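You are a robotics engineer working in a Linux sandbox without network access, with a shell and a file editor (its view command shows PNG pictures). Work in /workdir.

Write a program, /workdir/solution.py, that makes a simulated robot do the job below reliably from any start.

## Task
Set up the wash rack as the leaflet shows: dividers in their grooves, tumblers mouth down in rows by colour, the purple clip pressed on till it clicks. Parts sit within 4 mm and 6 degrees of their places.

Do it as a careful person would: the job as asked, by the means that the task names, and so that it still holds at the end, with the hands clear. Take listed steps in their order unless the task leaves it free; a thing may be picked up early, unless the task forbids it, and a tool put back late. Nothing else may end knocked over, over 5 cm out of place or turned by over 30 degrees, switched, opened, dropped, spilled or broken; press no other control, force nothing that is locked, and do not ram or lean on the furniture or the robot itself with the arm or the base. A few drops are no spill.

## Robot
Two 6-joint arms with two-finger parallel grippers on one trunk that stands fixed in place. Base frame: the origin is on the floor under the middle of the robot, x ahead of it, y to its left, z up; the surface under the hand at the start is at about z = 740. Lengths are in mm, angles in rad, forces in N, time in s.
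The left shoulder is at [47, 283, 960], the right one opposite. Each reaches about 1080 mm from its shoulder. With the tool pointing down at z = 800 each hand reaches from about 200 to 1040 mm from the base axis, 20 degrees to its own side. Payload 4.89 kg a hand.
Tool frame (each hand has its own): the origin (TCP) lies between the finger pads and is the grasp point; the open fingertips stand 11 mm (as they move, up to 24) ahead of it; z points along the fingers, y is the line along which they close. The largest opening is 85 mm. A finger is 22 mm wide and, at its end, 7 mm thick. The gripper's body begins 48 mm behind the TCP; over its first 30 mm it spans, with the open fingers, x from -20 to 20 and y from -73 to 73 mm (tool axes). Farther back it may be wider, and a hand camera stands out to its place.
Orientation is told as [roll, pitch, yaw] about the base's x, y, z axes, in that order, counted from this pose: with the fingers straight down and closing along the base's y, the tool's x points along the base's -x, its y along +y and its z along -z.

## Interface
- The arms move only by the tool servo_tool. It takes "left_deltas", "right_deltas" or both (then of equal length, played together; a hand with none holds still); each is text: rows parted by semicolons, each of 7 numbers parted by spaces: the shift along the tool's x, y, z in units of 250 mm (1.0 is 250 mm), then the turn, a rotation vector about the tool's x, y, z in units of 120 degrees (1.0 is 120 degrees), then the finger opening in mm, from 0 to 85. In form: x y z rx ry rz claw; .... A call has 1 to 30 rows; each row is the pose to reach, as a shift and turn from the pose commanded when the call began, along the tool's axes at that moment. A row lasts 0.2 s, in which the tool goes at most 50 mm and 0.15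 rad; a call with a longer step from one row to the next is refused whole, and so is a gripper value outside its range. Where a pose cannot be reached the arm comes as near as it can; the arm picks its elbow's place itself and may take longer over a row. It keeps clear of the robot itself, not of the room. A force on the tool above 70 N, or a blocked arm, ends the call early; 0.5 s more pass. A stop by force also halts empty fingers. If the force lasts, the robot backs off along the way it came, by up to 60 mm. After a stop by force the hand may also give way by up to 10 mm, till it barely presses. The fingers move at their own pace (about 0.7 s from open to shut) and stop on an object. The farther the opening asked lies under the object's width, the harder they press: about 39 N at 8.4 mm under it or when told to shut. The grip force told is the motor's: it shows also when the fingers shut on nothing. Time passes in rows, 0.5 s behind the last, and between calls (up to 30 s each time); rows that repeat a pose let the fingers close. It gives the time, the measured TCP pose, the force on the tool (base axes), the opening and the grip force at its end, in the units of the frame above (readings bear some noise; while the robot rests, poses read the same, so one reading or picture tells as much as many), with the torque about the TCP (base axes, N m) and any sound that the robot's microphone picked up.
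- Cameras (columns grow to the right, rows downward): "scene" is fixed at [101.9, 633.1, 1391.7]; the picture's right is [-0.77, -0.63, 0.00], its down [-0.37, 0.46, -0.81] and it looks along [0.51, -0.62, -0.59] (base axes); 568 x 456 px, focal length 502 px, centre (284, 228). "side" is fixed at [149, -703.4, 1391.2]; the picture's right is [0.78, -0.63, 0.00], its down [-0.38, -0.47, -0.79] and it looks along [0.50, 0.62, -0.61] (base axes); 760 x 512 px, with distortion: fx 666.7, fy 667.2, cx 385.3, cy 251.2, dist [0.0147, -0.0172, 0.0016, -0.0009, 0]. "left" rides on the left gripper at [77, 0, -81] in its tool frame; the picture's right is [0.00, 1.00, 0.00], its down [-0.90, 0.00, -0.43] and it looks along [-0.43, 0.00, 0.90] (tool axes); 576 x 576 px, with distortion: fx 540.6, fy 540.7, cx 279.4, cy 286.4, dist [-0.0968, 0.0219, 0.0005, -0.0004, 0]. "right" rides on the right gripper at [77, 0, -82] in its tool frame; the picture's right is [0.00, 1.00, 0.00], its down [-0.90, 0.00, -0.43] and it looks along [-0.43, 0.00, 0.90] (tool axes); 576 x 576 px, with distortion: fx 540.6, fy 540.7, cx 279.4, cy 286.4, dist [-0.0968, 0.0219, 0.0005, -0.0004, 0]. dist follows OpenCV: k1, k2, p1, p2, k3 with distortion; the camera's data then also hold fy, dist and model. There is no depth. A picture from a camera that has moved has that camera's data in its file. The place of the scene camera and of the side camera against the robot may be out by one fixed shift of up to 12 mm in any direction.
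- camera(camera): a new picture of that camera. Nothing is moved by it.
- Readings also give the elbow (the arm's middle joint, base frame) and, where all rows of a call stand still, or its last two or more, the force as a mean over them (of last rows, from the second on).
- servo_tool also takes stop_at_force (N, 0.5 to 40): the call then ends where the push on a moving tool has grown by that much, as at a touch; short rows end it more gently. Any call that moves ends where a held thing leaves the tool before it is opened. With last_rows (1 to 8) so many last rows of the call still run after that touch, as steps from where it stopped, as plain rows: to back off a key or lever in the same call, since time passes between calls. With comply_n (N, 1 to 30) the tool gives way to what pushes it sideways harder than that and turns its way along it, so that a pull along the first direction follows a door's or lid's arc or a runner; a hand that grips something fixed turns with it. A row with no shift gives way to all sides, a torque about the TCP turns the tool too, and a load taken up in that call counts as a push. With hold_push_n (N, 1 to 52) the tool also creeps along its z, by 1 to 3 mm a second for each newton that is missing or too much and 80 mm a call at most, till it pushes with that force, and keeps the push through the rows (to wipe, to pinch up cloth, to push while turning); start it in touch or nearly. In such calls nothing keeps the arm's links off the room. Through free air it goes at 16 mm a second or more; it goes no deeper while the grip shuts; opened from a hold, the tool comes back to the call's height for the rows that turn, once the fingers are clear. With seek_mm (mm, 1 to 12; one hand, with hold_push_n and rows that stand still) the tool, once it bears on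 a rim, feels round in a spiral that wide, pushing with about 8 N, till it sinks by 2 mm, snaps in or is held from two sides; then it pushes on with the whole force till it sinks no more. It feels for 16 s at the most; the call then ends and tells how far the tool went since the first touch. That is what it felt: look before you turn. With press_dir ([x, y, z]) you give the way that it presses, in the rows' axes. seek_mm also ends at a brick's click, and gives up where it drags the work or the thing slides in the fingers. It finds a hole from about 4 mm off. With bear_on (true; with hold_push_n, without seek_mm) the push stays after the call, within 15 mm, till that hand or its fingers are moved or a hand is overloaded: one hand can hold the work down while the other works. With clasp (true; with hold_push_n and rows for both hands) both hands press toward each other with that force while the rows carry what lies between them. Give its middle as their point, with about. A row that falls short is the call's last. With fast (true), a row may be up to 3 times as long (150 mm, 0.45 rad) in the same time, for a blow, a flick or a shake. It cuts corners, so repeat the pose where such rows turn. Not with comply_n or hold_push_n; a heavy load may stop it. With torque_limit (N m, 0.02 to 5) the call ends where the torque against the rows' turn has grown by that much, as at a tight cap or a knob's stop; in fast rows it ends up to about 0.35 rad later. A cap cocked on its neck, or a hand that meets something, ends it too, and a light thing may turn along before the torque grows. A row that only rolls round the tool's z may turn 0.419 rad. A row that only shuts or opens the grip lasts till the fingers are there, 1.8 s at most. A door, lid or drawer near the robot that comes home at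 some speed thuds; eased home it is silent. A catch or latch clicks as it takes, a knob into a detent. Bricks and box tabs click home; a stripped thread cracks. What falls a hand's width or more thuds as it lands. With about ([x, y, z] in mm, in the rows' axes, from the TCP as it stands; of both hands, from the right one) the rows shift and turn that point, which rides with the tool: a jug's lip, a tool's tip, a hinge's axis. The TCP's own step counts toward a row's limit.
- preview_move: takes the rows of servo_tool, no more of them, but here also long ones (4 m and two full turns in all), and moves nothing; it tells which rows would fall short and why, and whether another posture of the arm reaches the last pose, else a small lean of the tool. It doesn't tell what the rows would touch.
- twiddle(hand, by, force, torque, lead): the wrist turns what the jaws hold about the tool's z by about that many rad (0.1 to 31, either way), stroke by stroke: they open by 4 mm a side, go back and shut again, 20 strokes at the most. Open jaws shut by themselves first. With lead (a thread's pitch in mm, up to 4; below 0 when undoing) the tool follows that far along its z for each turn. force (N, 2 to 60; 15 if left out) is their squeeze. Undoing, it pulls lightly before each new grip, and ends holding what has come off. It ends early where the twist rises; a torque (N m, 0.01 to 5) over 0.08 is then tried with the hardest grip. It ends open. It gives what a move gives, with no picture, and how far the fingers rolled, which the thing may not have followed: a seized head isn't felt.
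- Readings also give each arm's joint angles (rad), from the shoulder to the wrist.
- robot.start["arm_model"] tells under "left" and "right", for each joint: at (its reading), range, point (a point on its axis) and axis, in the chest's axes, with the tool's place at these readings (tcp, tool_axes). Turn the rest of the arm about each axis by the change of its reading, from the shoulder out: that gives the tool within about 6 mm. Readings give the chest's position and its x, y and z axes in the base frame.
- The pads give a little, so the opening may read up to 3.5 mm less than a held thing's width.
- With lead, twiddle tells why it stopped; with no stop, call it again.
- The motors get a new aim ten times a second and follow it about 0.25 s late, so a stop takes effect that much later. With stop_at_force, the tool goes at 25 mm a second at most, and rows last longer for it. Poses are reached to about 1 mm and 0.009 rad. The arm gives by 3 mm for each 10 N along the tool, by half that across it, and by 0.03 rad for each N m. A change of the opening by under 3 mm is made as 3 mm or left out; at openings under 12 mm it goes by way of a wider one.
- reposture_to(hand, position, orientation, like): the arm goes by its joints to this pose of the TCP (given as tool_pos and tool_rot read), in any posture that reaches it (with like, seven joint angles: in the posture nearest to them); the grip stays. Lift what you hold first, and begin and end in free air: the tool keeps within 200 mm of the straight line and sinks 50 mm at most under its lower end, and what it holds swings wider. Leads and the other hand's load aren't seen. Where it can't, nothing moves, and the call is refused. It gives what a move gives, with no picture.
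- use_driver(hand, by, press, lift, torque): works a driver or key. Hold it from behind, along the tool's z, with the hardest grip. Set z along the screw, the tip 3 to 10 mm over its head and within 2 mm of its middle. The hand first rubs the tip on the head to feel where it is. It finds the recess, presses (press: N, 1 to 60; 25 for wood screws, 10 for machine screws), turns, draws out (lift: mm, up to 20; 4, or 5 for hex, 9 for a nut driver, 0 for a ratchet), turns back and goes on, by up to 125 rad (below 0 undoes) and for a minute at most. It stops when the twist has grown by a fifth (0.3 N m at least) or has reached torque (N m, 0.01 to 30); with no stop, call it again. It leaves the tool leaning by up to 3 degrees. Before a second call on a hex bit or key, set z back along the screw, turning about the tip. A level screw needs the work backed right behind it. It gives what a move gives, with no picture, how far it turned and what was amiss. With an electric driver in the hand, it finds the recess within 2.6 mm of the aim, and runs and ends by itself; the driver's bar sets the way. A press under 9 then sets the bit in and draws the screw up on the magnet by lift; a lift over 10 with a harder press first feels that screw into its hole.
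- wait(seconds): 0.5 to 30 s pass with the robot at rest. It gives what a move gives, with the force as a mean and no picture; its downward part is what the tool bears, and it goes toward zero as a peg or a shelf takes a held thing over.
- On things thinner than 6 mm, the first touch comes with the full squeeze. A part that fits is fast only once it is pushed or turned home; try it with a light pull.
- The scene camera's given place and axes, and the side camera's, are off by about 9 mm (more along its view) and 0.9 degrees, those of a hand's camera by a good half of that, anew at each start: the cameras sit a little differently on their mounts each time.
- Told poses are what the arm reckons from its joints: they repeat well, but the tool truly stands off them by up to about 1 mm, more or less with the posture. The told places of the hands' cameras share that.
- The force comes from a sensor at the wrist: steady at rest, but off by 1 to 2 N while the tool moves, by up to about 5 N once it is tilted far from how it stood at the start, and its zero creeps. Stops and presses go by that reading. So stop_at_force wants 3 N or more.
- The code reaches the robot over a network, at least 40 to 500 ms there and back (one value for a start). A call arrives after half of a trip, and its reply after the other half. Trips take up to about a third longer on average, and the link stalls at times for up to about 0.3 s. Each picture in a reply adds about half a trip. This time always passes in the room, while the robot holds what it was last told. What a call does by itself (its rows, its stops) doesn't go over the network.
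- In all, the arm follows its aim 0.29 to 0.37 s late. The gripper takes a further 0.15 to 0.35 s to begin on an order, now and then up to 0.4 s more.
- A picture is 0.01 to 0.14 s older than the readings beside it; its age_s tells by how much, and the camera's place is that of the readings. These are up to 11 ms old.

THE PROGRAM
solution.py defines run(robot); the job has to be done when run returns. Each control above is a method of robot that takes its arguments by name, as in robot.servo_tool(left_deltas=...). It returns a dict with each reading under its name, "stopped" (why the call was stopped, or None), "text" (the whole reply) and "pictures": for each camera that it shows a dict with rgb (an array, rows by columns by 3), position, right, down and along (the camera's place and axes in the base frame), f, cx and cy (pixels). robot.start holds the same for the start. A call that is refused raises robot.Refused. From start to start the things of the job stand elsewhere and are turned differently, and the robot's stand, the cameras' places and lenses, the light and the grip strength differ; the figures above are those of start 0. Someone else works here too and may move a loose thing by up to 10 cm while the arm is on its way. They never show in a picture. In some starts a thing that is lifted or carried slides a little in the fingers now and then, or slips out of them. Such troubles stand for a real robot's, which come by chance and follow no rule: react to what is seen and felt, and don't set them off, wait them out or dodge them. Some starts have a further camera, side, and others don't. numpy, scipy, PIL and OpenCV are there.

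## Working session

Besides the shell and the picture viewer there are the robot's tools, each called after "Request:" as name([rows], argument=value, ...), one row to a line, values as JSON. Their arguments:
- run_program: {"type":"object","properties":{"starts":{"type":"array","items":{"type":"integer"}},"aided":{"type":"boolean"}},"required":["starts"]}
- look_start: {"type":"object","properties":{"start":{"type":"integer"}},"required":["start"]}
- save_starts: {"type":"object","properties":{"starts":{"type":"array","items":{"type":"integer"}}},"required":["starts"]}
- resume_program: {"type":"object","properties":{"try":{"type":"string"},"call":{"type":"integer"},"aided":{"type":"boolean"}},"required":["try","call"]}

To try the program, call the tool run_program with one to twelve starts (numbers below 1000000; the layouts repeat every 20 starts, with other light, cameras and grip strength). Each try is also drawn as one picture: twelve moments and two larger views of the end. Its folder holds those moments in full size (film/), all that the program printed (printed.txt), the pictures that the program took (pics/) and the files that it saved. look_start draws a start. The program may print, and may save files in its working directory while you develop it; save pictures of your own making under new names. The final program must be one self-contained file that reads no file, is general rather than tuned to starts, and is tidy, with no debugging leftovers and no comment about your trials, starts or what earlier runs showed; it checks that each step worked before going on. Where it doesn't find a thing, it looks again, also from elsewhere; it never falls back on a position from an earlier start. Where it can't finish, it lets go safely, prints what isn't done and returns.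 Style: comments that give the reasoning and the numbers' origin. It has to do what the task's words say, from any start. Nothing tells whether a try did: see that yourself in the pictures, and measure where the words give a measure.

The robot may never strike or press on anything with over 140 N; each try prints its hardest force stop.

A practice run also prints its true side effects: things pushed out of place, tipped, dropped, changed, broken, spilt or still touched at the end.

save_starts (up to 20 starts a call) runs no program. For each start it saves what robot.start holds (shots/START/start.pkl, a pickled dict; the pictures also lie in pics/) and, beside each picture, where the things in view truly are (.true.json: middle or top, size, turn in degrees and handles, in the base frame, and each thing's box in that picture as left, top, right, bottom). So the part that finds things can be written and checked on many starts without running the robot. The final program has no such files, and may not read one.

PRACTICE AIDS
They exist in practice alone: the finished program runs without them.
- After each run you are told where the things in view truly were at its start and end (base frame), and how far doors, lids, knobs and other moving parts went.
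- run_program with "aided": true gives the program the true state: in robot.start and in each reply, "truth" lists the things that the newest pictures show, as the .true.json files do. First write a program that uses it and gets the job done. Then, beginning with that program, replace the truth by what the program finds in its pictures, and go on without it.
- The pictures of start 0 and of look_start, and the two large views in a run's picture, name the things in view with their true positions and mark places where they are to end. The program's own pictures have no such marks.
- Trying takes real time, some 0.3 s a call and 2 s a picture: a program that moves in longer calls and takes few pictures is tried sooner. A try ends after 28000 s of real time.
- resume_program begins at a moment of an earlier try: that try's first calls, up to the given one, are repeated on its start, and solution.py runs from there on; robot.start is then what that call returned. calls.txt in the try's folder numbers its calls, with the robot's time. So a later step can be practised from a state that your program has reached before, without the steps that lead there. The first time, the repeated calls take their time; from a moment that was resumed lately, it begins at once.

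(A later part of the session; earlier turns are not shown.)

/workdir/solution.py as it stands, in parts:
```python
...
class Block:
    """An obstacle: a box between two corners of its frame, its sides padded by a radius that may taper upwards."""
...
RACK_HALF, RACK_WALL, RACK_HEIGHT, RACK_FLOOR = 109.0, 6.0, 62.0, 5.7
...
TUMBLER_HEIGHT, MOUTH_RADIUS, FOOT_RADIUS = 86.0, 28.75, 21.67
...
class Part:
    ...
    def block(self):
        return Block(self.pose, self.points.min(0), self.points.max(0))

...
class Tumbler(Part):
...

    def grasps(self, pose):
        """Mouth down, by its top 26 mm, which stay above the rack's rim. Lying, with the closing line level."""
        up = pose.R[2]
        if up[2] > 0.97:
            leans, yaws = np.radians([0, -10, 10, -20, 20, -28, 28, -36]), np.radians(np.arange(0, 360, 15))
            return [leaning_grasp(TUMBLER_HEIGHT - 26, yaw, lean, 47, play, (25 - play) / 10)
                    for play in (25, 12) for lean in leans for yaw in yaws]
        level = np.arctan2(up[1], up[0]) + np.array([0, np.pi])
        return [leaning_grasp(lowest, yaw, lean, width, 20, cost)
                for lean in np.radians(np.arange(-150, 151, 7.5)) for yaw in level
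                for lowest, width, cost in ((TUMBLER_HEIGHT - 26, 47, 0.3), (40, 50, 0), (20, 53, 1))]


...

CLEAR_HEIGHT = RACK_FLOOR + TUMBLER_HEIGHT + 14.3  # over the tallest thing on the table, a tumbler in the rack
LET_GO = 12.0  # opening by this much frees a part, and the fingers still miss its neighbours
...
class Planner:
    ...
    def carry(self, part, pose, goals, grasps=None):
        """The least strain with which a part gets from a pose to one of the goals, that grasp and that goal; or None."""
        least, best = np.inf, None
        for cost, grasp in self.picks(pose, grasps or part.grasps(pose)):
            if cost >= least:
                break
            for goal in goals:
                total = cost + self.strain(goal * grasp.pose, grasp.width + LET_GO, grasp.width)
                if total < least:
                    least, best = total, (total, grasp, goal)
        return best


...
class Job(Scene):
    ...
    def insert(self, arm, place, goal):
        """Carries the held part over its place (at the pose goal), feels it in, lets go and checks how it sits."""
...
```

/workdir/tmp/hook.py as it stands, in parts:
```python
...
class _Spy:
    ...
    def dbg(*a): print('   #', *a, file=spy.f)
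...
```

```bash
            seen, agree = fit_part(part, view.tool * arm.held, [view], [6, 0.5, 6, 10, 150, 10], axes=view.tool.R)
            dbg('in hand', (view.tool.inv() * seen).p - arm.held.p, np.degrees(Rotation.from_matrix((view.tool.inv() * seen).R @ arm.held.R.T).as_rotvec()), round(agree, 2))
            if agree > PART_FITS:
                arm.held = view.tool.inv() * seen
        if not self.renew_rack(arm, view):
            self.see_rack(arm)
            if not arm.reaches(at(0), at(100)):
                raise Trouble("the rack has been moved out of this grasp's reach")
            arm.travel(*arm.lifted(at(0)))
        for shift in part.shifts:
            aside = place.entry + goal.R @ shift
            if arm.pose.p[2] > at(part.hover + 3).p[2]:
                arm.feel(at(part.hover, aside), 5)
            arm.settle(at(part.hover, aside))
            # Once a tumbler's mouth is well inside the cell, it goes on to the cell's middle.
            if aside.any() and isinstance(part, Tumbler) and not arm.feel(at(25, aside), 5):
                aside = np.zeros(3)
            arm.feel(at(-2, aside), part.force)
            if 2.5 < arm.pose.p[2] - at(0).p[2] < part.entered:
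                arm.feel(at(-2, aside), 16)
            dbg('seat', shift, (self.rack.inv()(arm.pose.p) - self.rack.inv()(at(0).p)))
            if arm.pose.p[2] - at(0).p[2] < part.slack:
                arm.release()
                self.seated[place], arm.hindered = part, []
                self.inspect(arm)
                return
            arm.move(at(part.hover, aside), step=12)
        raise Trouble(f"the {part.colour} {part.name} does not go in")

    def inspect(self, arm):
        """Checks the tops of the seated parts of the latest kind, with 1 mm to spare of the 4 mm allowed."""
        view = self.see_rack(arm)
        latest = self.parts()[-1]
        for part in reversed([part for part in self.seated.values() if type(part) is type(latest)]):
            view.blocks, top = self.blocks(part), above(part.points[:, 2].max() - 13)
            spreads = [5, 5, 0.5 if isinstance(part, Tumbler) else 3, 0, 0, 0]
            pose, agree = fit_part(part, part.pose, [view], spreads, (5, 3, 2), top, self.rack.R)
            offset = self.rack.R.T @ (pose.p - part.pose.p)
            dbg('placed' if part is latest else '  earlier', part.colour, offset, round(agree, 2))
            # A part that has passed before needs only to be seen in part: its neighbours now blur its outline.
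            if agree < (0.5 if part is latest else 0.25) or np.hypot(*offset[:2]) > 3 or offset[2] > 3.5 + part.proud:
                raise Mislaid(part, part.centre, "does not sit in its place")

    def press_clip(self):
        """Presses the clip home with the shut fingertips and listens for the click."""
        clip = self.seated[CLIP_PLACE]
        top, options = self.rack(CLIP_PLACE.pose(CLIP_HALF * EZ)), []
        for rank, arm in enumerate((self.left, self.right)):
            planner, out = Planner(arm, self.blocks(clip)), unit((top - arm.base) * [1, 1, 0])
            for lean, spin in itertools.product(np.radians([0, 8, 16, 24, 32]), spins(4)):
                # A hand that has to lean to get there presses with the low edge of its tips (22 by 14 mm together).
                axes = turn(np.cross(out, EZ), lean) @ self.rack.R @ spin.R @ DOWN
                edge = axes[:, :2] @ (np.array([11, 7]) * np.clip(-8 * axes[2, :2], -1, 1))
                pose = Pose(top - edge - tip_reach(0) * axes[:, 2], axes)
                crosswise = abs(axes[:, 0] @ self.rack.R[:, 0])
                options.append((planner.strain(pose, 0, 0) + 3 * rank + 0.3 * crosswise, arm, pose))
        strain, arm, pose = min(options, key=lambda option: option[0])
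        if strain == np.inf:
            raise Trouble("the clip is out of reach")
        self.use(arm).travel(pose.shifted(25 * EZ), 0)
        arm.settle(pose.shifted(20 * EZ))
        touched = arm.feel(pose.shifted(-3 * EZ), 5, 3)
        heard = arm.reply["text"]
        dbg('touch', touched, arm.pose.p - pose.p)
        # Push fits take up to 30 N, and the force sensor may be 5 N off.
        for force in (36, 50):
            if touched and "snap" not in heard:
                arm.play([arm.pose] * 8, hold_push_n=force, press_dir=(-arm.pose.R[2]).tolist())
                heard += arm.reply["text"]
                dbg('pressed', arm.pose.p - pose.p)
        arm.move(pose.shifted(40 * EZ), step=15)
        self.inspect(arm)
        if "snap" not in heard:
            raise Trouble("the clip has not clicked")
        self.clicked = True

    def adopt(self, part):
        """Counts a part that was found within 2.5 mm and 4 degrees of a vacant place of its own as seated there."""
        for place in PLACES:
            if place.colour == part.colour and place not in self.seated:
                offset = (self.rack * place.pose).inv() * part.pose
                turned = 0 if isinstance(part, Tumbler) else min(offset.gap_to(spin)[1] for spin in part.symmetry)
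                if (np.hypot(*offset.p[:2]) < 2.5 and -3 < offset.p[2] < 2.5 + part.proud
                        and offset.R[2, 2] > np.cos(0.07) and turned < 0.07):
                    self.loose.remove(part)
                    self.seated[place] = part
                    return True
        return False

    def shift(self, part, goals):
        """Sets a loose part down in one of the poses goals(planner); tells whether there was a way to."""
        for arm in self.arms_for(part.colour, part.centre):
            planner = Planner(arm, self.blocks(part))
            if plan := planner.carry(part, part.pose, goals(planner)):
                _, grasp, goal = plan
                dbg('shift', part.colour, round(plan[0], 2), (part.pose * grasp.pose).R[:, 2], (goal * grasp.pose).R[:, 2], goal.p, goal.R[2])
                self.take(arm, part, grasp)
                self.set_down(arm, goal)
                self.forget(part, goal(part.middle))
                return True
        return False

    def stand_up(self, part):
        """Stands a fallen part on a bare spot; tells whether that or a step towards it could be done.

        Where no grasp allows it at once, the part is first laid down the right way round, or just got out of the rack.
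        """
        spots = self.free_spots(part, np.ptp(part.points[:, 2]) / 2 + 20)[:10]
        standing = [part.resting(spot, spin.R) for spot in spots for spin in spins(12)]
        lying = [part.resting(spot, spin.R @ part.lying) for spot in spots[:5] for spin in spins(8)]
        as_it_is = [part.resting(spot, spin.R @ part.pose.R) for spot in spots[:3] for spin in spins(4)]
        return (self.shift(part, lambda planner: standing)
                or self.shift(part, lambda planner: [pose for pose in lying if planner.carry(part, pose, standing)])
                or self.in_rack(part.centre) and self.shift(part, lambda planner: as_it_is))

    def hand_over(self, part, place):
        """Lifts a lying divider by its long edges; the other hand takes it by its faces and puts it in its place."""
        arms = self.arms_for(part.colour, part.centre)
        for giver, taker in (arms, arms[::-1]):
            # Tilted half way, the divider is taken from above by both hands, which stand square to each other.
            axes = turn(EZ, np.pi * (taker is self.left)) @ turn(EX, np.pi / 4)
            meeting = Pose((650, self.rack.p[1], giver.table + 200), axes)
            first = Planner(giver, self.blocks(part)).carry(part, part.pose, [meeting], part.edge_grasps(part.pose))
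            if first is None:
                continue
            # Each hand's body is 40 mm wide.
            apart = [grasp for grasp in part.grasps(meeting) if abs(grasp.pose.p[0] - first[1].pose.p[0]) > 65]
            if second := Planner(taker, self.blocks(part)).carry(part, meeting, self.goals(part, place), apart):
                _, grasp, goal = second
                dbg('hand over', giver.name, first[0], first[1].pose.p, first[1].opening, second[0], second[1].pose.p)
                self.take(giver, part, first[1])
                giver.travel(meeting * giver.held.inv())
                part.pose = giver.pose * giver.held
                self.loose.append(part)
                self.take(taker, part, grasp)
                taker.source = goal
                giver.release()
                self.insert(self.use(taker), place, goal)
                return True
        return False

    def can_take(self, part, pose, blocks):
        grasps = part.grasps(pose) + (part.edge_grasps(pose) if isinstance(part, Divider) else [])
        return any(Planner(arm, blocks).picks(pose, grasps) for arm in (self.left, self.right))

    def make_room(self, stray):
        """For a part that cannot be taken: moves a tumbler out of the hand's way, or pushes the part into the open."""
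        def apart(point):
            return np.linalg.norm(point - stray.centre)
        near = [part for part in self.loose
                if isinstance(part, Tumbler) and part.upright and part is not stray and apart(part.centre) < 160]
        for part in sorted(near, key=lambda part: apart(part.centre)):
            goals = [Pose(spot, part.pose.R) for spot in self.free_spots(part, 50) if apart(spot) > 170]
            if self.shift(part, lambda planner: goals[:4]):
                return
        blocks, moves = self.blocks(stray), []
        bulk = stray.pose(lattice(stray.points.min(0), stray.points.max(0), 7))
        bulk = bulk[stray.block().distance(bulk) < 0.1]
        farthest = max(bulk[:, 0].max(), self.rack.p[0] + LEAFLET_BEHIND)

        def room(move):
            return np.min([block.distance(bulk + move) for block in blocks], axis=0)
        for distance, way in itertools.product((35, 60, 100, 150), stray.ways()):
            # A part may graze something on its way: it is then turned aside.
            buried = [(room(along * way) == 0).mean() for along in range(0, distance + 10, 10)]
            if (max(buried) < buried[0] + 0.02 and self.on_table(stray.centre + distance * way, 30)
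                    and bulk[:, 0].max() + distance * way[0] <= farthest):
                moves.append(distance * way)
        # Best is a short push into the open and towards the robot, after which the part can be taken.
        # Any other may still make a leaning part fall flat, or bring it to where a second push will do.
        moves.sort(key=lambda move: np.linalg.norm(move) / 20 + move[0] / 30 - room(move).clip(0, 40).mean())
        sure = (move for move in moves if self.can_take(stray, stray.pose.shifted(move), blocks))
        for move in itertools.chain(sure, moves):
            # A push that has left the part where it was is not made again.
            mark = np.r_[stray.centre, move]
            if all(np.linalg.norm(mark - made) > 8 for made in self.pushes) and self.push(stray, move):
                self.pushes.append(mark)
                return
        raise Mislaid(stray, stray.centre, "cannot be taken where it lies")

    def push(self, part, move):
        """Pushes a part along with the shut fingertips; tells whether the hand had room for that."""
        way, distance = unit(move), np.linalg.norm(move)
        heights, (points, pads) = part.pose(part.points)[:, 2], hand_points(0, 0)
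        # From behind; a flat part with no room there is pressed on and dragged, as the pads grip better than it.
        holds = [(part.centre[2] - depth, False, -depth / 10)
                 for depth in (14, 7, 1, -5) if depth > -np.ptp(heights) / 4]
        if np.ptp(heights) < 32:
            holds.append((min(heights.max() + 2, part.centre[2] + 9), True, 3))
        options, backs = [], np.arange(130, 0, -2)[:, None, None] * way
        for arm in (self.left, self.right):
            planner, out = Planner(arm, self.blocks(part)), unit((part.centre - arm.base) * [1, 1, 0])
            for lean, spin, (height, drags, cost) in itertools.product((0, 0.25, 0.5), spins(4), holds):
                axes = turn(np.cross(out, EZ), lean) @ spin.R @ hand_axes(np.arctan2(way[1], way[0]))
                tips = np.r_[part.centre[:2], max(height, arm.table + 0.5) + np.abs(axes[2, :2]) @ (11, 7)]
                start = Pose(tips - tip_reach(0) * axes[:, 2], axes)
                if not drags:
                    # Even 2.5 mm higher, the fingers have to meet the part; they start 7 mm short of it.
                    fingers = start(points[pads == 0]) + 2.5 * EZ - backs
                    gaps = part.block().distance(np.vstack(fingers)).reshape(len(backs), -1).min(1)
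                    if gaps.min() > 0:
                        continue
                    start = start.shifted(-backs[np.argmax(gaps < 7), 0])
                path = [start.shifted(along * way) for along in np.linspace(0, distance + 6, 6)]
                options.append((cost + max(planner.strain(pose, 0, 0) for pose in path), arm, path, drags))
        strain, arm, path, drags = min(options, key=lambda option: option[0], default=[np.inf] * 4)
        if strain == np.inf:
            return False
        dbg('push', way, distance, arm.name, strain, path[0].p, drags)
        self.use(arm).travel(path[0].shifted(60 * EZ), 0)
        arm.feel(path[0].shifted(-15 * drags * EZ), 4)
        end = arm.pose.shifted(path[-1].p - path[0].p)
        if drags:
            arm.play([arm.pose] * 4 + arm.line(arm.pose, end, 5), hold_push_n=8, press_dir=(-arm.pose.R[2]).tolist())
        else:
            arm.feel(end, 6)
            arm.move(arm.pose.shifted(-8 * way))
        arm.move(arm.pose.shifted(60 * EZ), step=15)
        self.forget(part, part.centre + move)
        return True


def run(robot):
    """Works step by step until the rack is set up or no step helps any more, and leaves the hands empty and clear."""
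    job, rounds, troubles = Job(robot), collections.Counter(), collections.Counter()
    # A step may take many rounds, as when fallen parts are stood up first; the same trouble five times ends the work.
    while (step := job.next_step()) and rounds[step] < 25 and max(troubles.values(), default=0) < 5:
        rounds[step] += 1
        action, *arguments = step
        try:
            action(*arguments)
        except (Trouble, np.linalg.LinAlgError) as trouble:
            print("Trouble:", trouble)
            dbg('TROUBLE', trouble)
            troubles[step, str(trouble)] += 1
            job.recover(trouble)
    for arm in (job.left, job.right):
        try:
            arm.travel(arm.rest, OPEN)
        except Trouble as trouble:
            print("Trouble:", trouble)
    undone = [f"{place.colour} {KINDS[place.colour].name}" for place in PLACES if place not in job.seated]
    undone += [] if job.clicked else ["the clip's click"]
    print("Not done: " + ", ".join(undone) if undone else "The rack is set up.")
EOF
cat > build.py <<'EOF'
import sys,glob,pickle
# build.py [final | resume RUN START CALL | extra.py ...]
src=''.join(open(f).read() for f in sorted(glob.glob('/workdir/src/*.py'))); A=sys.argv[1:]
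if A[:1]==['resume']:
    S=pickle.load(open('/workdir/runs/%03d_start%s/states.pkl'%(int(A[1]),A[2]),'rb'))[int(A[3])]; S['n']=int(A[3])
    src+='\nRESUME = '+repr(S)+'\n'; A=A[4:]
if A!=['final']:
    src+='\n\n'+''.join(open(f).read() for f in A)+open('/workdir/tmp/hook.py').read()
else:
    src=''.join(l for l in src.splitlines(True) if not l.lstrip().startswith('dbg('))
open('/workdir/solution.py','w').write(src)
EOF
python build.py final && python -c "import ast;ast.parse(open('solution.py').read())" && grep -c dbg solution.py; awk 'length>120{print FILENAME": "FNR": "length}' solution.py; wc solution.py
cat > tmp/astdiff.py <<'EOF'
import ast,glob,sys,difflib
def load(d):
    t=ast.parse(''.join(open(f).read() for f in sorted(glob.glob(d+'/*.py'))))
    out={}
    def strip(n):
        for x in ast.walk(n):
            for fld in ('body','orelse'):
                b=getattr(x,fld,None)
                if isinstance(b,list):
                    b[:]=[s for s in b if not (isinstance(s,ast.Expr) and (isinstance(s.value,ast.Constant) or (isinstance(s.value,ast.Call) and getattr(s.value.func,'id','')=='dbg')))]
    strip(t)
    for n in t.body:
        if isinstance(n,ast.ClassDef):
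            for m in n.body: out[n.name+'.'+(getattr(m,'name',None) or ast.unparse(m)[:25])]=ast.unparse(m)
        else: out[getattr(n,'name',None) or ast.unparse(n)[:25]]=ast.unparse(n)
    return out
a,b=load(sys.argv[1]),load(sys.argv[2])
for k in list(a)+[k for k in b if k not in a]:
    if a.get(k)!=b.get(k):
        print('##',k)
        for l in difflib.unified_diff(a.get(k,'').split('\n'),b.get(k,'').split('\n'),n=0,lineterm=''):
            if l[:2] not in('--','++','@@') and len(l)>1: print(l[0],l[1:].strip()[:200])
EOF
python tmp/astdiff.py tmp/src_bak_025 src
```

```text
    for m in re.finditer(r'# cal (\w+) \[([^\]]*)\] \[([^\]]*)\]',t): out[m[1]]=(np.array(m[2].split(),float),np.array(m[3].split(),float))
    return out
class Run:
    def __init__(o,s,n):
        o.L=getlog(s,n); o.f=fixes(s,n); o.neutral={}
        for e in o.L:
            if e[2] not in o.neutral: o.neutral[e[2]]=View(e[1],None,np.zeros(6),85,MOUNT).neutral
    def view(o,i):
        e=o.L[i]; fix=o.f[e[2]][0] if e[2] in o.f else np.zeros(6)
        v=View(e[1],o.neutral[e[2]],fix,e[0].get(e[2]+"_finger_gap"),MOUNT)
        if e[2] in('left','right'):
            v.told=v.told.shifted(toolof(e).p-v.tool.p); v.correct(fix)
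        return v
def ortho(v,frame,xs,ys):
    g=np.dstack(np.meshgrid(xs,ys)+(np.zeros((len(ys),len(xs))),))
    return sample(v.rgb,v.project(frame(g)))[:,:,::-1].clip(0,255).astype(np.uint8).copy()
0
solution.py: 1171: 121
 1796 12605 96732 solution.py
## CAMERA_AT = np.array([76.
- CAMERA_AT = np.array([76.8, 0.0, -81.6])
## CAMERA_TILT = np.radians(
- CAMERA_TILT = np.radians(25.45)
## MOUNT = Pose(CAMERA_AT, t
- MOUNT = Pose(CAMERA_AT, turn(EY, -CAMERA_TILT) @ np.array([EY, -EX, EZ]).T)
## DIVIDER_HALF, DIVIDER_HEI
- DIVIDER_HALF, DIVIDER_HEIGHT, STAND_FLOOR = (101.5, 52.0, 6.5)
+ DIVIDER_HALF, DIVIDER_HEIGHT = (101.5, 52.0)
## Tumbler.name, spacing, view_dista
- name, spacing, view_distance, least_area = ('tumbler', 2.5, 300, 900)
## Tumbler.hover, entered, slack, fo
- hover, entered, slack, force, proud = (86, 0, 22, 4, 0)
## Tumbler.block
- def block(self):
- return Block(self.pose, (0, 0, 0), (0, 0, TUMBLER_HEIGHT), (MOUTH_RADIUS, FOOT_RADIUS))
## Tumbler.grasps
- return [leaning_grasp(TUMBLER_HEIGHT - 26, yaw, lean, 47, play, (25 - play) / 10) for play in (25, 12) for lean in np.radians([0, -10, 10, -20, 20, -28, 28, -36]) for yaw in np.radians(np.arange(0, 36
+ leans, yaws = (np.radians([0, -10, 10, -20, 20, -28, 28, -36]), np.radians(np.arange(0, 360, 15)))
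+ return [leaning_grasp(TUMBLER_HEIGHT - 26, yaw, lean, 47, play, (25 - play) / 10) for play in (25, 12) for lean in leans for yaw in yaws]
## Divider.name, spacing, view_dista
- name, spacing, view_distance, least_area = ('divider', 1.5, 370, 500)
## Divider.hover, entered, slack, fo
- hover, entered, slack, force, proud = (68, 44, 44, 6, 0)
## Divider.edge_grasps
- grasps.append(Grasp(self.middle + x * EX - down * rolled[:, 2], rolled @ hand_axes(yaw, lean), width, play, cost))
+ tips = self.middle + x * EX - down * rolled[:, 2]
+ grasps.append(Grasp(tips, rolled @ hand_axes(yaw, lean), width, play, cost))
## Clip.name, spacing, view_dista
- name, spacing, view_distance, least_area = ('clip', 1.0, 200, 250)
## Clip.symmetry = spins(2)
- symmetry = spins(2)
## Clip.hover, entered, slack, fo
- hover, entered, slack, force, proud = (27, 15, 2.5, 8, 5)
## Clip.lookalikes = [turn(EX, k 
- lookalikes = [turn(EX, k * np.pi / 2) for k in range(4)]
## View.__init__
- def __init__(self, picture, neutral=None, fix=np.zeros(6), gap=None, mount=MOUNT):
+ def __init__(self, picture, neutral, fix, gap, mount):
## View.correct
- if self.gap is not None:
- inner, tip = (self.gap / 2, tip_reach(self.gap))
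- for side, part in itertools.product((-1, 1), (box(-11.5, 11.5, inner - 0.5, inner + 9, tip - 40, tip + 0.5), box(-11.5, 11.5, inner, inner + 14, tip - 40, tip - 6), box(-20, 20, inner, inner + 32, tip
- uv = self.project(self.tool(part * [1, side, 1]))
- cv2.fillConvexPoly(self.fingers, cv2.convexHull(np.round(uv).astype(np.int32)), 1)
+ inner, tip = (self.gap / 2, tip_reach(self.gap))
+ for side, piece in itertools.product((-1, 1), (box(-11.5, 11.5, inner - 0.5, inner + 9, tip - 40, tip + 0.5), box(-11.5, 11.5, inner, inner + 14, tip - 40, tip - 6), box(-20, 20, inner, inner + 32, ti
+ uv = self.project(self.tool(piece * [1, side, 1]))
+ cv2.fillConvexPoly(self.fingers, cv2.convexHull(np.round(uv).astype(np.int32)), 1)
## rack_edges
+ span = RACK_HALF - RACK_WALL - 5
- for out, run in (spin.R.T[:2] for spin in spins(4)):
- spread = np.linspace(-98, 98, 50)[:, None] * run + RACK_HEIGHT * EZ
+ for out, along in (spin.R.T[:2] for spin in spins(4)):
+ spread = np.linspace(-span, span, 50)[:, None] * along + RACK_HEIGHT * EZ
- floor = a.reshape(-1, 1) * out + b.reshape(-1, 1) * run + RACK_FLOOR * EZ
+ floor = a.reshape(-1, 1) * out + b.reshape(-1, 1) * along + RACK_FLOOR * EZ
- groups.append((floor[(floor @ out < eye @ out) & (np.abs(at_rim[:, :2]).max(1) < 98)], -out, False))
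+ groups.append((floor[(floor @ out < eye @ out) & (np.abs(at_rim[:, :2]).max(1) < span)], -out, False))
## fit_rack
- rack = rack.nudged(solve(lambda x: misfit_of(rack.nudged(x), [view], [match]), [10, 10, 10 * height_free, 0, 0, 50]))
+ spreads = [10, 10, 10 * height_free, 0, 0, 50]
+ rack = rack.nudged(solve(lambda x: misfit_of(rack.nudged(x), [view], [match]), spreads))
## rack_candidates
- def rack_candidates(view, table, around, radius, yaws=np.radians(np.arange(0, 90, 1.5)), count=4):
- cell = 1.5
+ def rack_candidates(view, table, around, radius):
+ cell = RACK_WALL / 4
- for yaw in yaws:
+ for yaw in np.radians(np.arange(0, 90, 1.5)):
- return [pose for _, pose in sorted(found, key=lambda item: -item[0])[:count]]
+ return [pose for _, pose in sorted(found, key=lambda item: -item[0])[:4]]
## facing_like
- return min((rack * Pose(R=turn(EZ, k * np.pi / 2)) for k in range(4)), key=lambda pose: pose.gap_to(known)[1])
+ return min((rack * spin for spin in spins(4)), key=lambda pose: pose.gap_to(known)[1])
## match_fingers
- outline, across = (found[finger][:30], normal[finger][:30])
- outward = 1.5 * across * np.sign(((outline - found[finger].mean(0)) * across).sum(1, keepdims=True))
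- contrast = sample(log, outline + shifts + outward) - sample(log, outline + shifts - outward)
+ dark, across = (found[finger][:30], normal[finger][:30])
+ outward = 1.5 * across * np.sign(((dark - found[finger].mean(0)) * across).sum(1, keepdims=True))
+ contrast = sample(log, dark + shifts + outward) - sample(log, dark + shifts - outward)
## calibrate
- return (fix, rack) if all((rack_agreement(rack, view) > 0.6 for view in views[1:])) else None
+ return (fix, rack) if all((rack_agreement(rack, view) > RACK_FITS for view in views[1:])) else None
## nub_scores
- scores = np.zeros(4)
- for k, view in itertools.product(range(4), views):
- wall = rack * Pose(R=turn(EZ, k * np.pi / 2))
- for side in (-1, 1):
- mid = RACK_HALF - RACK_WALL / 2
- uv = view.project(wall([[mid, side * (NUB + 1), RACK_HEIGHT + 4], [mid, side * (NUB + 22), RACK_HEIGHT], [mid, side * 4, RACK_HEIGHT]]))
- if view.shows(uv).all():
- beige = sample(view.chroma, uv) @ BEIGE
- light = np.log(sample(view.rgb, uv).mean(1) + 6)
- scores[k] += beige[1:].mean() - beige[0] + 0.5 * (light[0] - light[1:].mean())
+ scores, mid = (np.zeros(4), RACK_HALF - RACK_WALL / 2)
+ for (k, spin), view, side in itertools.product(enumerate(spins(4)), views, (-1, 1)):
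+ uv = view.project((rack * spin)([[mid, side * (NUB + 1), RACK_HEIGHT + 4], [mid, side * (NUB + 22), RACK_HEIGHT], [mid, side * 4, RACK_HEIGHT]]))
+ if view.shows(uv).all():
+ beige = sample(view.chroma, uv) @ BEIGE
+ light = np.log(sample(view.rgb, uv).mean(1) + 6)
+ scores[k] += beige[1:].mean() - beige[0] + 0.5 * (light[0] - light[1:].mean())
## outline
- a, run = (piece[ring], piece[np.roll(ring, -1)] - piece[ring])
- length = np.linalg.norm(run, axis=1)
+ a, stretch = (piece[ring], piece[np.roll(ring, -1)] - piece[ring])
+ length = np.linalg.norm(stretch, axis=1)
- along = run[k] / length[k, None]
+ along = stretch[k] / length[k, None]
## blobs
- count, labels, stats, _ = cv2.connectedComponentsWithStats(view.masks[colour] * (1 - view.fingers))
+ _, labels, stats, _ = cv2.connectedComponentsWithStats(view.masks[colour] * (1 - view.fingers))
## distinct
- if all((np.linalg.norm(pose.p - other.p) > apart for other, _ in kept)):
+ if agree > PART_FITS and all((np.linalg.norm(pose.p - other.p) > apart for other, _ in kept)):
## standing_tumblers
- return distinct([fit for fit in fits if fit[1] > 0.45], 45)
+ return distinct(fits, 45)
## standing_dividers
- run = (flat - middle) @ along
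- if 100 < np.ptp(run) < 280:
+ extent = (flat - middle) @ along
+ if 100 < np.ptp(extent) < 280:
- for centre in (run.min() + DIVIDER_HALF, run.max() - DIVIDER_HALF):
+ for centre in (extent.min() + DIVIDER_HALF, extent.max() - DIVIDER_HALF):
- return distinct([fit for fit in fits if fit[1] > 0.45], 25)
+ return distinct(fits, 25)
## search_pose
- across = [np.eye(3) - np.outer(ray, ray) for view, uv in zip(views, patches) for ray in [unit(view.rays(uv.mean(0))[0])]]
+ rays = [unit(view.rays(uv.mean(0))[0]) for view, uv in zip(views, patches)]
+ across = [np.eye(3) - np.outer(ray, ray) for ray in rays]
- total = total + sample(penalty, uv).mean(1) + np.log1p(scale * (extent - (uv @ compass).max(1)).clip(0)).mean(1)
+ uncovered = scale * (extent - (uv @ compass).max(1)).clip(0)
+ total = total + sample(penalty, uv).mean(1) + np.log1p(uncovered).mean(1)
## CLEAR_HEIGHT = 106.0
- CLEAR_HEIGHT = 106.0
## Arm.__init__
- self.opening, self.table = (85.0, TABLE_GUESS)
+ self.opening, self.table = (OPEN, TABLE_GUESS)
## Arm.read
- self.force = np.array(reply[self.name + '_force'], float)
## Arm.reaches
- return all((p[0] > spare and abs(p[1]) < SPIN_LIMIT for p in map(self.posture, poses)))
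+ return all((left > spare and abs(spin) < SPIN_LIMIT for left, spin, _, _ in map(self.posture, poses)))
## Planner.judge
- _, spin, heading, joints = self.arm.posture(pose)
- z = pose.R[:, 2]
+ arm, z = (self.arm, pose.R[:, 2])
+ _, spin, heading, joints = arm.posture(pose)
- if inward > 0.45 or (points[:, 2] - pads).min() < self.arm.table or (not self.arm.reaches(pose, pose.shifted(105 * EZ))):
+ if inward > 0.45 or (points[:, 2] - pads).min() < arm.table or (not arm.reaches(pose, pose.shifted(105 * EZ))):
- low = points[:, 2] - pads < self.arm.table + 150
+ low = points[:, 2] - pads < arm.table + 150
- strain += 10 * sum((np.less(pose.gap_to(other), (80, 0.35)).all() for other in self.arm.hindered))
+ strain += 10 * sum((np.less(pose.gap_to(other), (80, 0.35)).all() for other in arm.hindered))
## CELL = 70.0
- CELL = 70.0
## Scene.blocks
- return rack_blocks(self.rack) + stand_blocks(self.slots) + [part.block() for part in self.parts() if part is not but]
+ others = [part.block() for part in self.parts() if part is not but]
+ return rack_blocks(self.rack) + stand_blocks(self.slots) + others
## Scene.look_at
- self.use(arm).travel(pose, None if arm.part else 85)
+ self.use(arm).travel(pose, None if arm.part else OPEN)
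## Scene.survey
- self.use(arm).travel(Pose((560, y, 1220), DOWN), 85)
+ self.use(arm).travel(Pose((560, y, 1220), DOWN), OPEN)
- view = self.look_at(arm, rough(30 * EZ), 400)
- self.rack, agree = find_rack(view, arm.table, rough.p, 90, True) if view else (None, 0)
- if agree > 0.6:
+ close = self.look_at(arm, rough(30 * EZ), 400)
+ self.rack, agree = find_rack(close, arm.table, rough.p, 90, True) if close else (None, 0)
+ if agree > RACK_FITS:
- view = self.look_at(arm, np.array([*spot, arm.table]), 520)
+ view = self.look_at(arm, np.array([*spot, arm.table]), 520) or view
## Scene.calibrate
- arm.travel(arm.viewpoint(self.rack(30 * EZ), distance, heading + yaw))
+ pose = arm.viewpoint(self.rack(30 * EZ), distance, heading + yaw)
+ if pose is None:
+ raise Trouble(f"the rack is out of the {arm.name} arm's reach")
+ arm.travel(pose)
## Scene.renew_rack
- if agree < 0.6 or rack.gap_to(prior)[0] > 2 + 2 * radius:
+ if agree < RACK_FITS or rack.gap_to(prior)[0] > 2 + 2 * radius:
## Scene.take_stock
- if not (part.standing and kind is not Clip):
- if fit_part(part, part.pose, [view], [2, 2, 1, 0, 0, 0], (4, 2))[1] > 0.3:
- blank_out(view, part.colour, [part])
- continue
+ if not part.standing and fit_part(part, part.pose, [view], [2, 2, 1, 0, 0, 0], (4, 2))[1] > 0.3:
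+ blank_out(view, part.colour, [part])
+ continue
- for colour in [colour for colour in KINDS if KINDS[colour] is kind and kind is not Clip]:
+ for shade in [shade for shade in KINDS if KINDS[shade] is kind]:
- found += [(kind(colour, pose), agree) for pose, agree in finder(kind(colour), view, arm.table + level) if not self.in_rack(pose.p, 15) and np.linalg.norm(pose.p - self.rack.p) < 650]
+ found += [(kind(shade, pose), agree) for pose, agree in finder(kind(shade), view, arm.table + level) if not self.in_rack(pose.p, 15) and np.linalg.norm(pose.p - self.rack.p) < 650]
- if self.missing(part.colour) and all((np.linalg.norm(part.centre - other.centre) > 35 for other in self.parts())):
+ taken = any((np.linalg.norm(part.centre - other.centre) <= 35 for other in self.parts()))
+ if self.missing(part.colour) and (not taken):
- self.note_slots([part.pose for part, _ in found])
+ for part, _ in found:
+ self.slots = [slot for slot in self.slots if slot.gap_to(part.pose)[0] > 30] + [part.pose]
## Scene.note_slots
- def note_slots(self, poses):
- for pose in poses:
- self.slots = [slot for slot in self.slots if slot.gap_to(pose)[0] > 30] + [pose]
## Scene.hunt
- part, level = (KINDS[colour](colour), np.array([1, 1, 0]))
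+ part = KINDS[colour](colour)
- spots = [] if near is None else [(near * level + self.rack.p[2] * EZ, 0)]
+ spots = [] if near is None else [(np.r_[near[:2], self.rack.p[2]], 0)]
## Scene.locate
- self.use(arm).travel(arm.lifted(pose)[0], 85)
+ self.use(arm).travel(arm.lifted(pose)[0], OPEN)
- if agree < 0.45:
+ if agree < PART_FITS:
## Scene.free_spots
- grid = part.centre * [1, 1, 0] + [(x, y, self.rack.p[2] + 1.5) for x in range(-300, 301, 20) for y in range(-600, 601, 20)]
+ offsets = [(x, y, self.rack.p[2] + 1.5) for x in range(-300, 301, 20) for y in range(-600, 601, 20)]
+ grid = part.centre * [1, 1, 0] + offsets
## Job.fill
- return self.stand_up(part) or self.make_room(part)
+ if not self.stand_up(part):
+ self.make_room(part)
+ return
- plans = [(plan[0] + 3 * rank, arm, part, *plan[1:]) for part in parts for rank, arm in enumerate(self.arms_for(part.colour, part.centre)) for plan in [Planner(arm, self.blocks(part)).carry(part, part.
- cost, arm, part, grasp, goal = min(plans, key=lambda plan: plan[0], default=(np.inf, None, parts[0], None, None))
+ plans = [(plan[0] + 3 * rank, arm, part, *plan[1:]) for part in parts for rank, arm in enumerate(self.arms_for(part.colour, part.centre)) if (plan := Planner(arm, self.blocks(part)).carry(part, part.p
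+ cost, arm, part, grasp, goal = min(plans, key=lambda p: p[0], default=(np.inf, None, parts[0], None, None))
- if any((self.hand_over(part, free) for free in PLACES if free.colour == part.colour and free not in self.seated)):
+ vacant = [other for other in PLACES if other.colour == part.colour and other not in self.seated]
+ if any((self.hand_over(part, other) for other in vacant)):
- return self.make_room(part)
+ self.make_room(part)
+ return
## Job.adopt
- turned = min((offset.gap_to(spin)[1] for spin in part.symmetry)) * (len(part.symmetry) == 2)
+ turned = 0 if isinstance(part, Tumbler) else min((offset.gap_to(spin)[1] for spin in part.symmetry))
## Job.shift
- plan = planner.carry(part, part.pose, goals(planner))
- if plan:
- cost, grasp, goal = plan
+ if (plan := planner.carry(part, part.pose, goals(planner))):
+ _, grasp, goal = plan
## Job.hand_over
- giver, taker = self.arms_for(part.colour, part.centre)
- for giver, taker in ((giver, taker), (taker, giver)):
+ arms = self.arms_for(part.colour, part.centre)
+ for giver, taker in (arms, arms[::-1]):
- second = Planner(taker, self.blocks(part)).carry(part, meeting, self.goals(part, place), apart)
- if second:
+ if (second := Planner(taker, self.blocks(part)).carry(part, meeting, self.goals(part, place), apart)):
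+ _, grasp, goal = second
- self.take(taker, part, second[1])
- taker.source = second[2]
+ self.take(taker, part, grasp)
+ taker.source = goal
- self.insert(self.use(taker), place, second[2])
+ self.insert(self.use(taker), place, goal)
## Job.make_room
- near = [part for part in self.loose if isinstance(part, Tumbler) and part.upright and (part is not stray) and (np.linalg.norm(part.centre - stray.centre) < 160)]
- for part in sorted(near, key=lambda part: np.linalg.norm(part.centre - stray.centre)):
- goals = [Pose(spot, part.pose.R) for spot in self.free_spots(part, 50) if np.linalg.norm(spot - stray.centre) > 170]
+ def apart(point):
+ return np.linalg.norm(point - stray.centre)
+ near = [part for part in self.loose if isinstance(part, Tumbler) and part.upright and (part is not stray) and (apart(part.centre) < 160)]
+ for part in sorted(near, key=lambda part: apart(part.centre)):
+ goals = [Pose(spot, part.pose.R) for spot in self.free_spots(part, 50) if apart(spot) > 170]
## Job.push
- holds += [(min(heights.max() + 2, part.centre[2] + 9), True, 3)] * int(np.ptp(heights) < 32)
+ if np.ptp(heights) < 32:
+ holds.append((min(heights.max() + 2, part.centre[2] + 9), True, 3))
## Job.take
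- spreads = [10, 10, 1, 0, 0, 100 * (len(part.symmetry) == 2)]
+ spreads = [10, 10, 1, 0, 0, 100 * (not isinstance(part, Tumbler))]
- if agree > 0.45:
+ if agree > PART_FITS:
## Job.insert
- seen = view.tool.inv() * seen
- if agree > 0.45:
- arm.held = seen
+ if agree > PART_FITS:
+ arm.held = view.tool.inv() * seen
- left = arm.pose.p[2] - at(0).p[2]
- if 2.5 < left < part.entered:
+ if 2.5 < arm.pose.p[2] - at(0).p[2] < part.entered:
- left = arm.pose.p[2] - at(0).p[2]
- if left < part.slack:
+ if arm.pose.p[2] - at(0).p[2] < part.slack:
- return self.inspect(arm)
+ self.inspect(arm)
+ return
## Job.press_clip
- options.append((planner.strain(pose, 0, 0) + 3 * rank + 0.3 * abs(axes[:, 0] @ self.rack.R[:, 0]), arm, pose))
+ crosswise = abs(axes[:, 0] @ self.rack.R[:, 0])
+ options.append((planner.strain(pose, 0, 0) + 3 * rank + 0.3 * crosswise, arm, pose))
## run
- job, tries, troubles = (Job(robot), collections.Counter(), collections.Counter())
- while (step := job.next_step()) and tries[step] < 25 and (max(troubles.values(), default=0) < 5):
- tries[step] += 1
+ job, rounds, troubles = (Job(robot), collections.Counter(), collections.Counter())
+ while (step := job.next_step()) and rounds[step] < 25 and (max(troubles.values(), default=0) < 5):
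+ rounds[step] += 1
+ action, *arguments = step
- step[0](*step[1:])
- except Trouble as trouble:
+ action(*arguments)
+ except (Trouble, np.linalg.LinAlgError) as trouble:
- arm.travel(arm.rest, 85)
+ arm.travel(arm.rest, OPEN)
## STAND_FLOOR = 6.5
+ STAND_FLOOR = 6.5
## Tumbler.name = 'tumbler'
+ name = 'tumbler'
## Tumbler.spacing, view_distance, l
+ spacing, view_distance, least_area = (2.5, 300, 900)
## Tumbler.hover, force, entered, sl
+ hover, force, entered, slack, proud = (86, 4, 0, 22, 0)
## Divider.name = 'divider'
+ name = 'divider'
## Divider.spacing, view_distance, l
+ spacing, view_distance, least_area = (1.5, 370, 500)
## Divider.hover, force, entered, sl
+ hover, force, entered, slack, proud = (68, 6, 44, 44, 0)
## Clip.name = 'clip'
+ name = 'clip'
## Clip.symmetry, lookalikes = (s
+ symmetry, lookalikes = (spins(2), [turn(EX, k * np.pi / 2) for k in range(4)])
## Clip.spacing, view_distance, l
+ spacing, view_distance, least_area = (1.0, 200, 250)
## Clip.hover, force, entered, sl
+ hover, force, entered, slack, proud = (27, 8, 15, 2.5, 5)
## MOUNT = Pose((76.8, 0.0, 
+ MOUNT = Pose((76.8, 0.0, -81.6), turn(EY, -np.radians(25.45)) @ np.array([EY, -EX, EZ]).T)
## PART_FITS, RACK_FITS = (0
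+ PART_FITS, RACK_FITS = (0.45, 0.6)
## CLEAR_HEIGHT = RACK_FLOOR
+ CLEAR_HEIGHT = RACK_FLOOR + TUMBLER_HEIGHT + 14.3
## OPEN = 85.0
+ OPEN = 85.0
## CELL = 2 * GROOVE
+ CELL = 2 * GROOVE
```

```bash
cd /workdir && cat > tmp/e1.py <<'EOF'
import sys; sys.path.insert(0,'/workdir/tmp'); from ed import *
sub(H,'''    def grasps(self, pose):
        """Mouth down, by its top''','''    def block(self):
        return Block(self.pose, (0, 0, 0), (0, 0, TUMBLER_HEIGHT), (MOUTH_RADIUS, FOOT_RADIUS))

    def grasps(self, pose):
        """Mouth down, by its top''')
sub(M,'CLEAR_HEIGHT = RACK_FLOOR + TUMBLER_HEIGHT + 14.3  # over the tallest thing on the table, a tumbler in the rack','CLEAR_HEIGHT = 106.0  # 14 mm over the tallest thing that the hands pass, a tumbler in the rack')
sub(M,'"""The least strain with which a part gets from a pose to one of the goals, that grasp and that goal; or None."""','"""The least strain with which a part gets from a pose to one of the goals, its grasp and goal; or None."""')
EOF
python tmp/e1.py && python build.py final && awk 'length>120{print FILENAME": "FNR": "length}' solution.py; python tmp/astdiff.py tmp/src_bak_025 src | grep -A3 "Tumbler.block"; python build.py
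```

```text
(no output)
```

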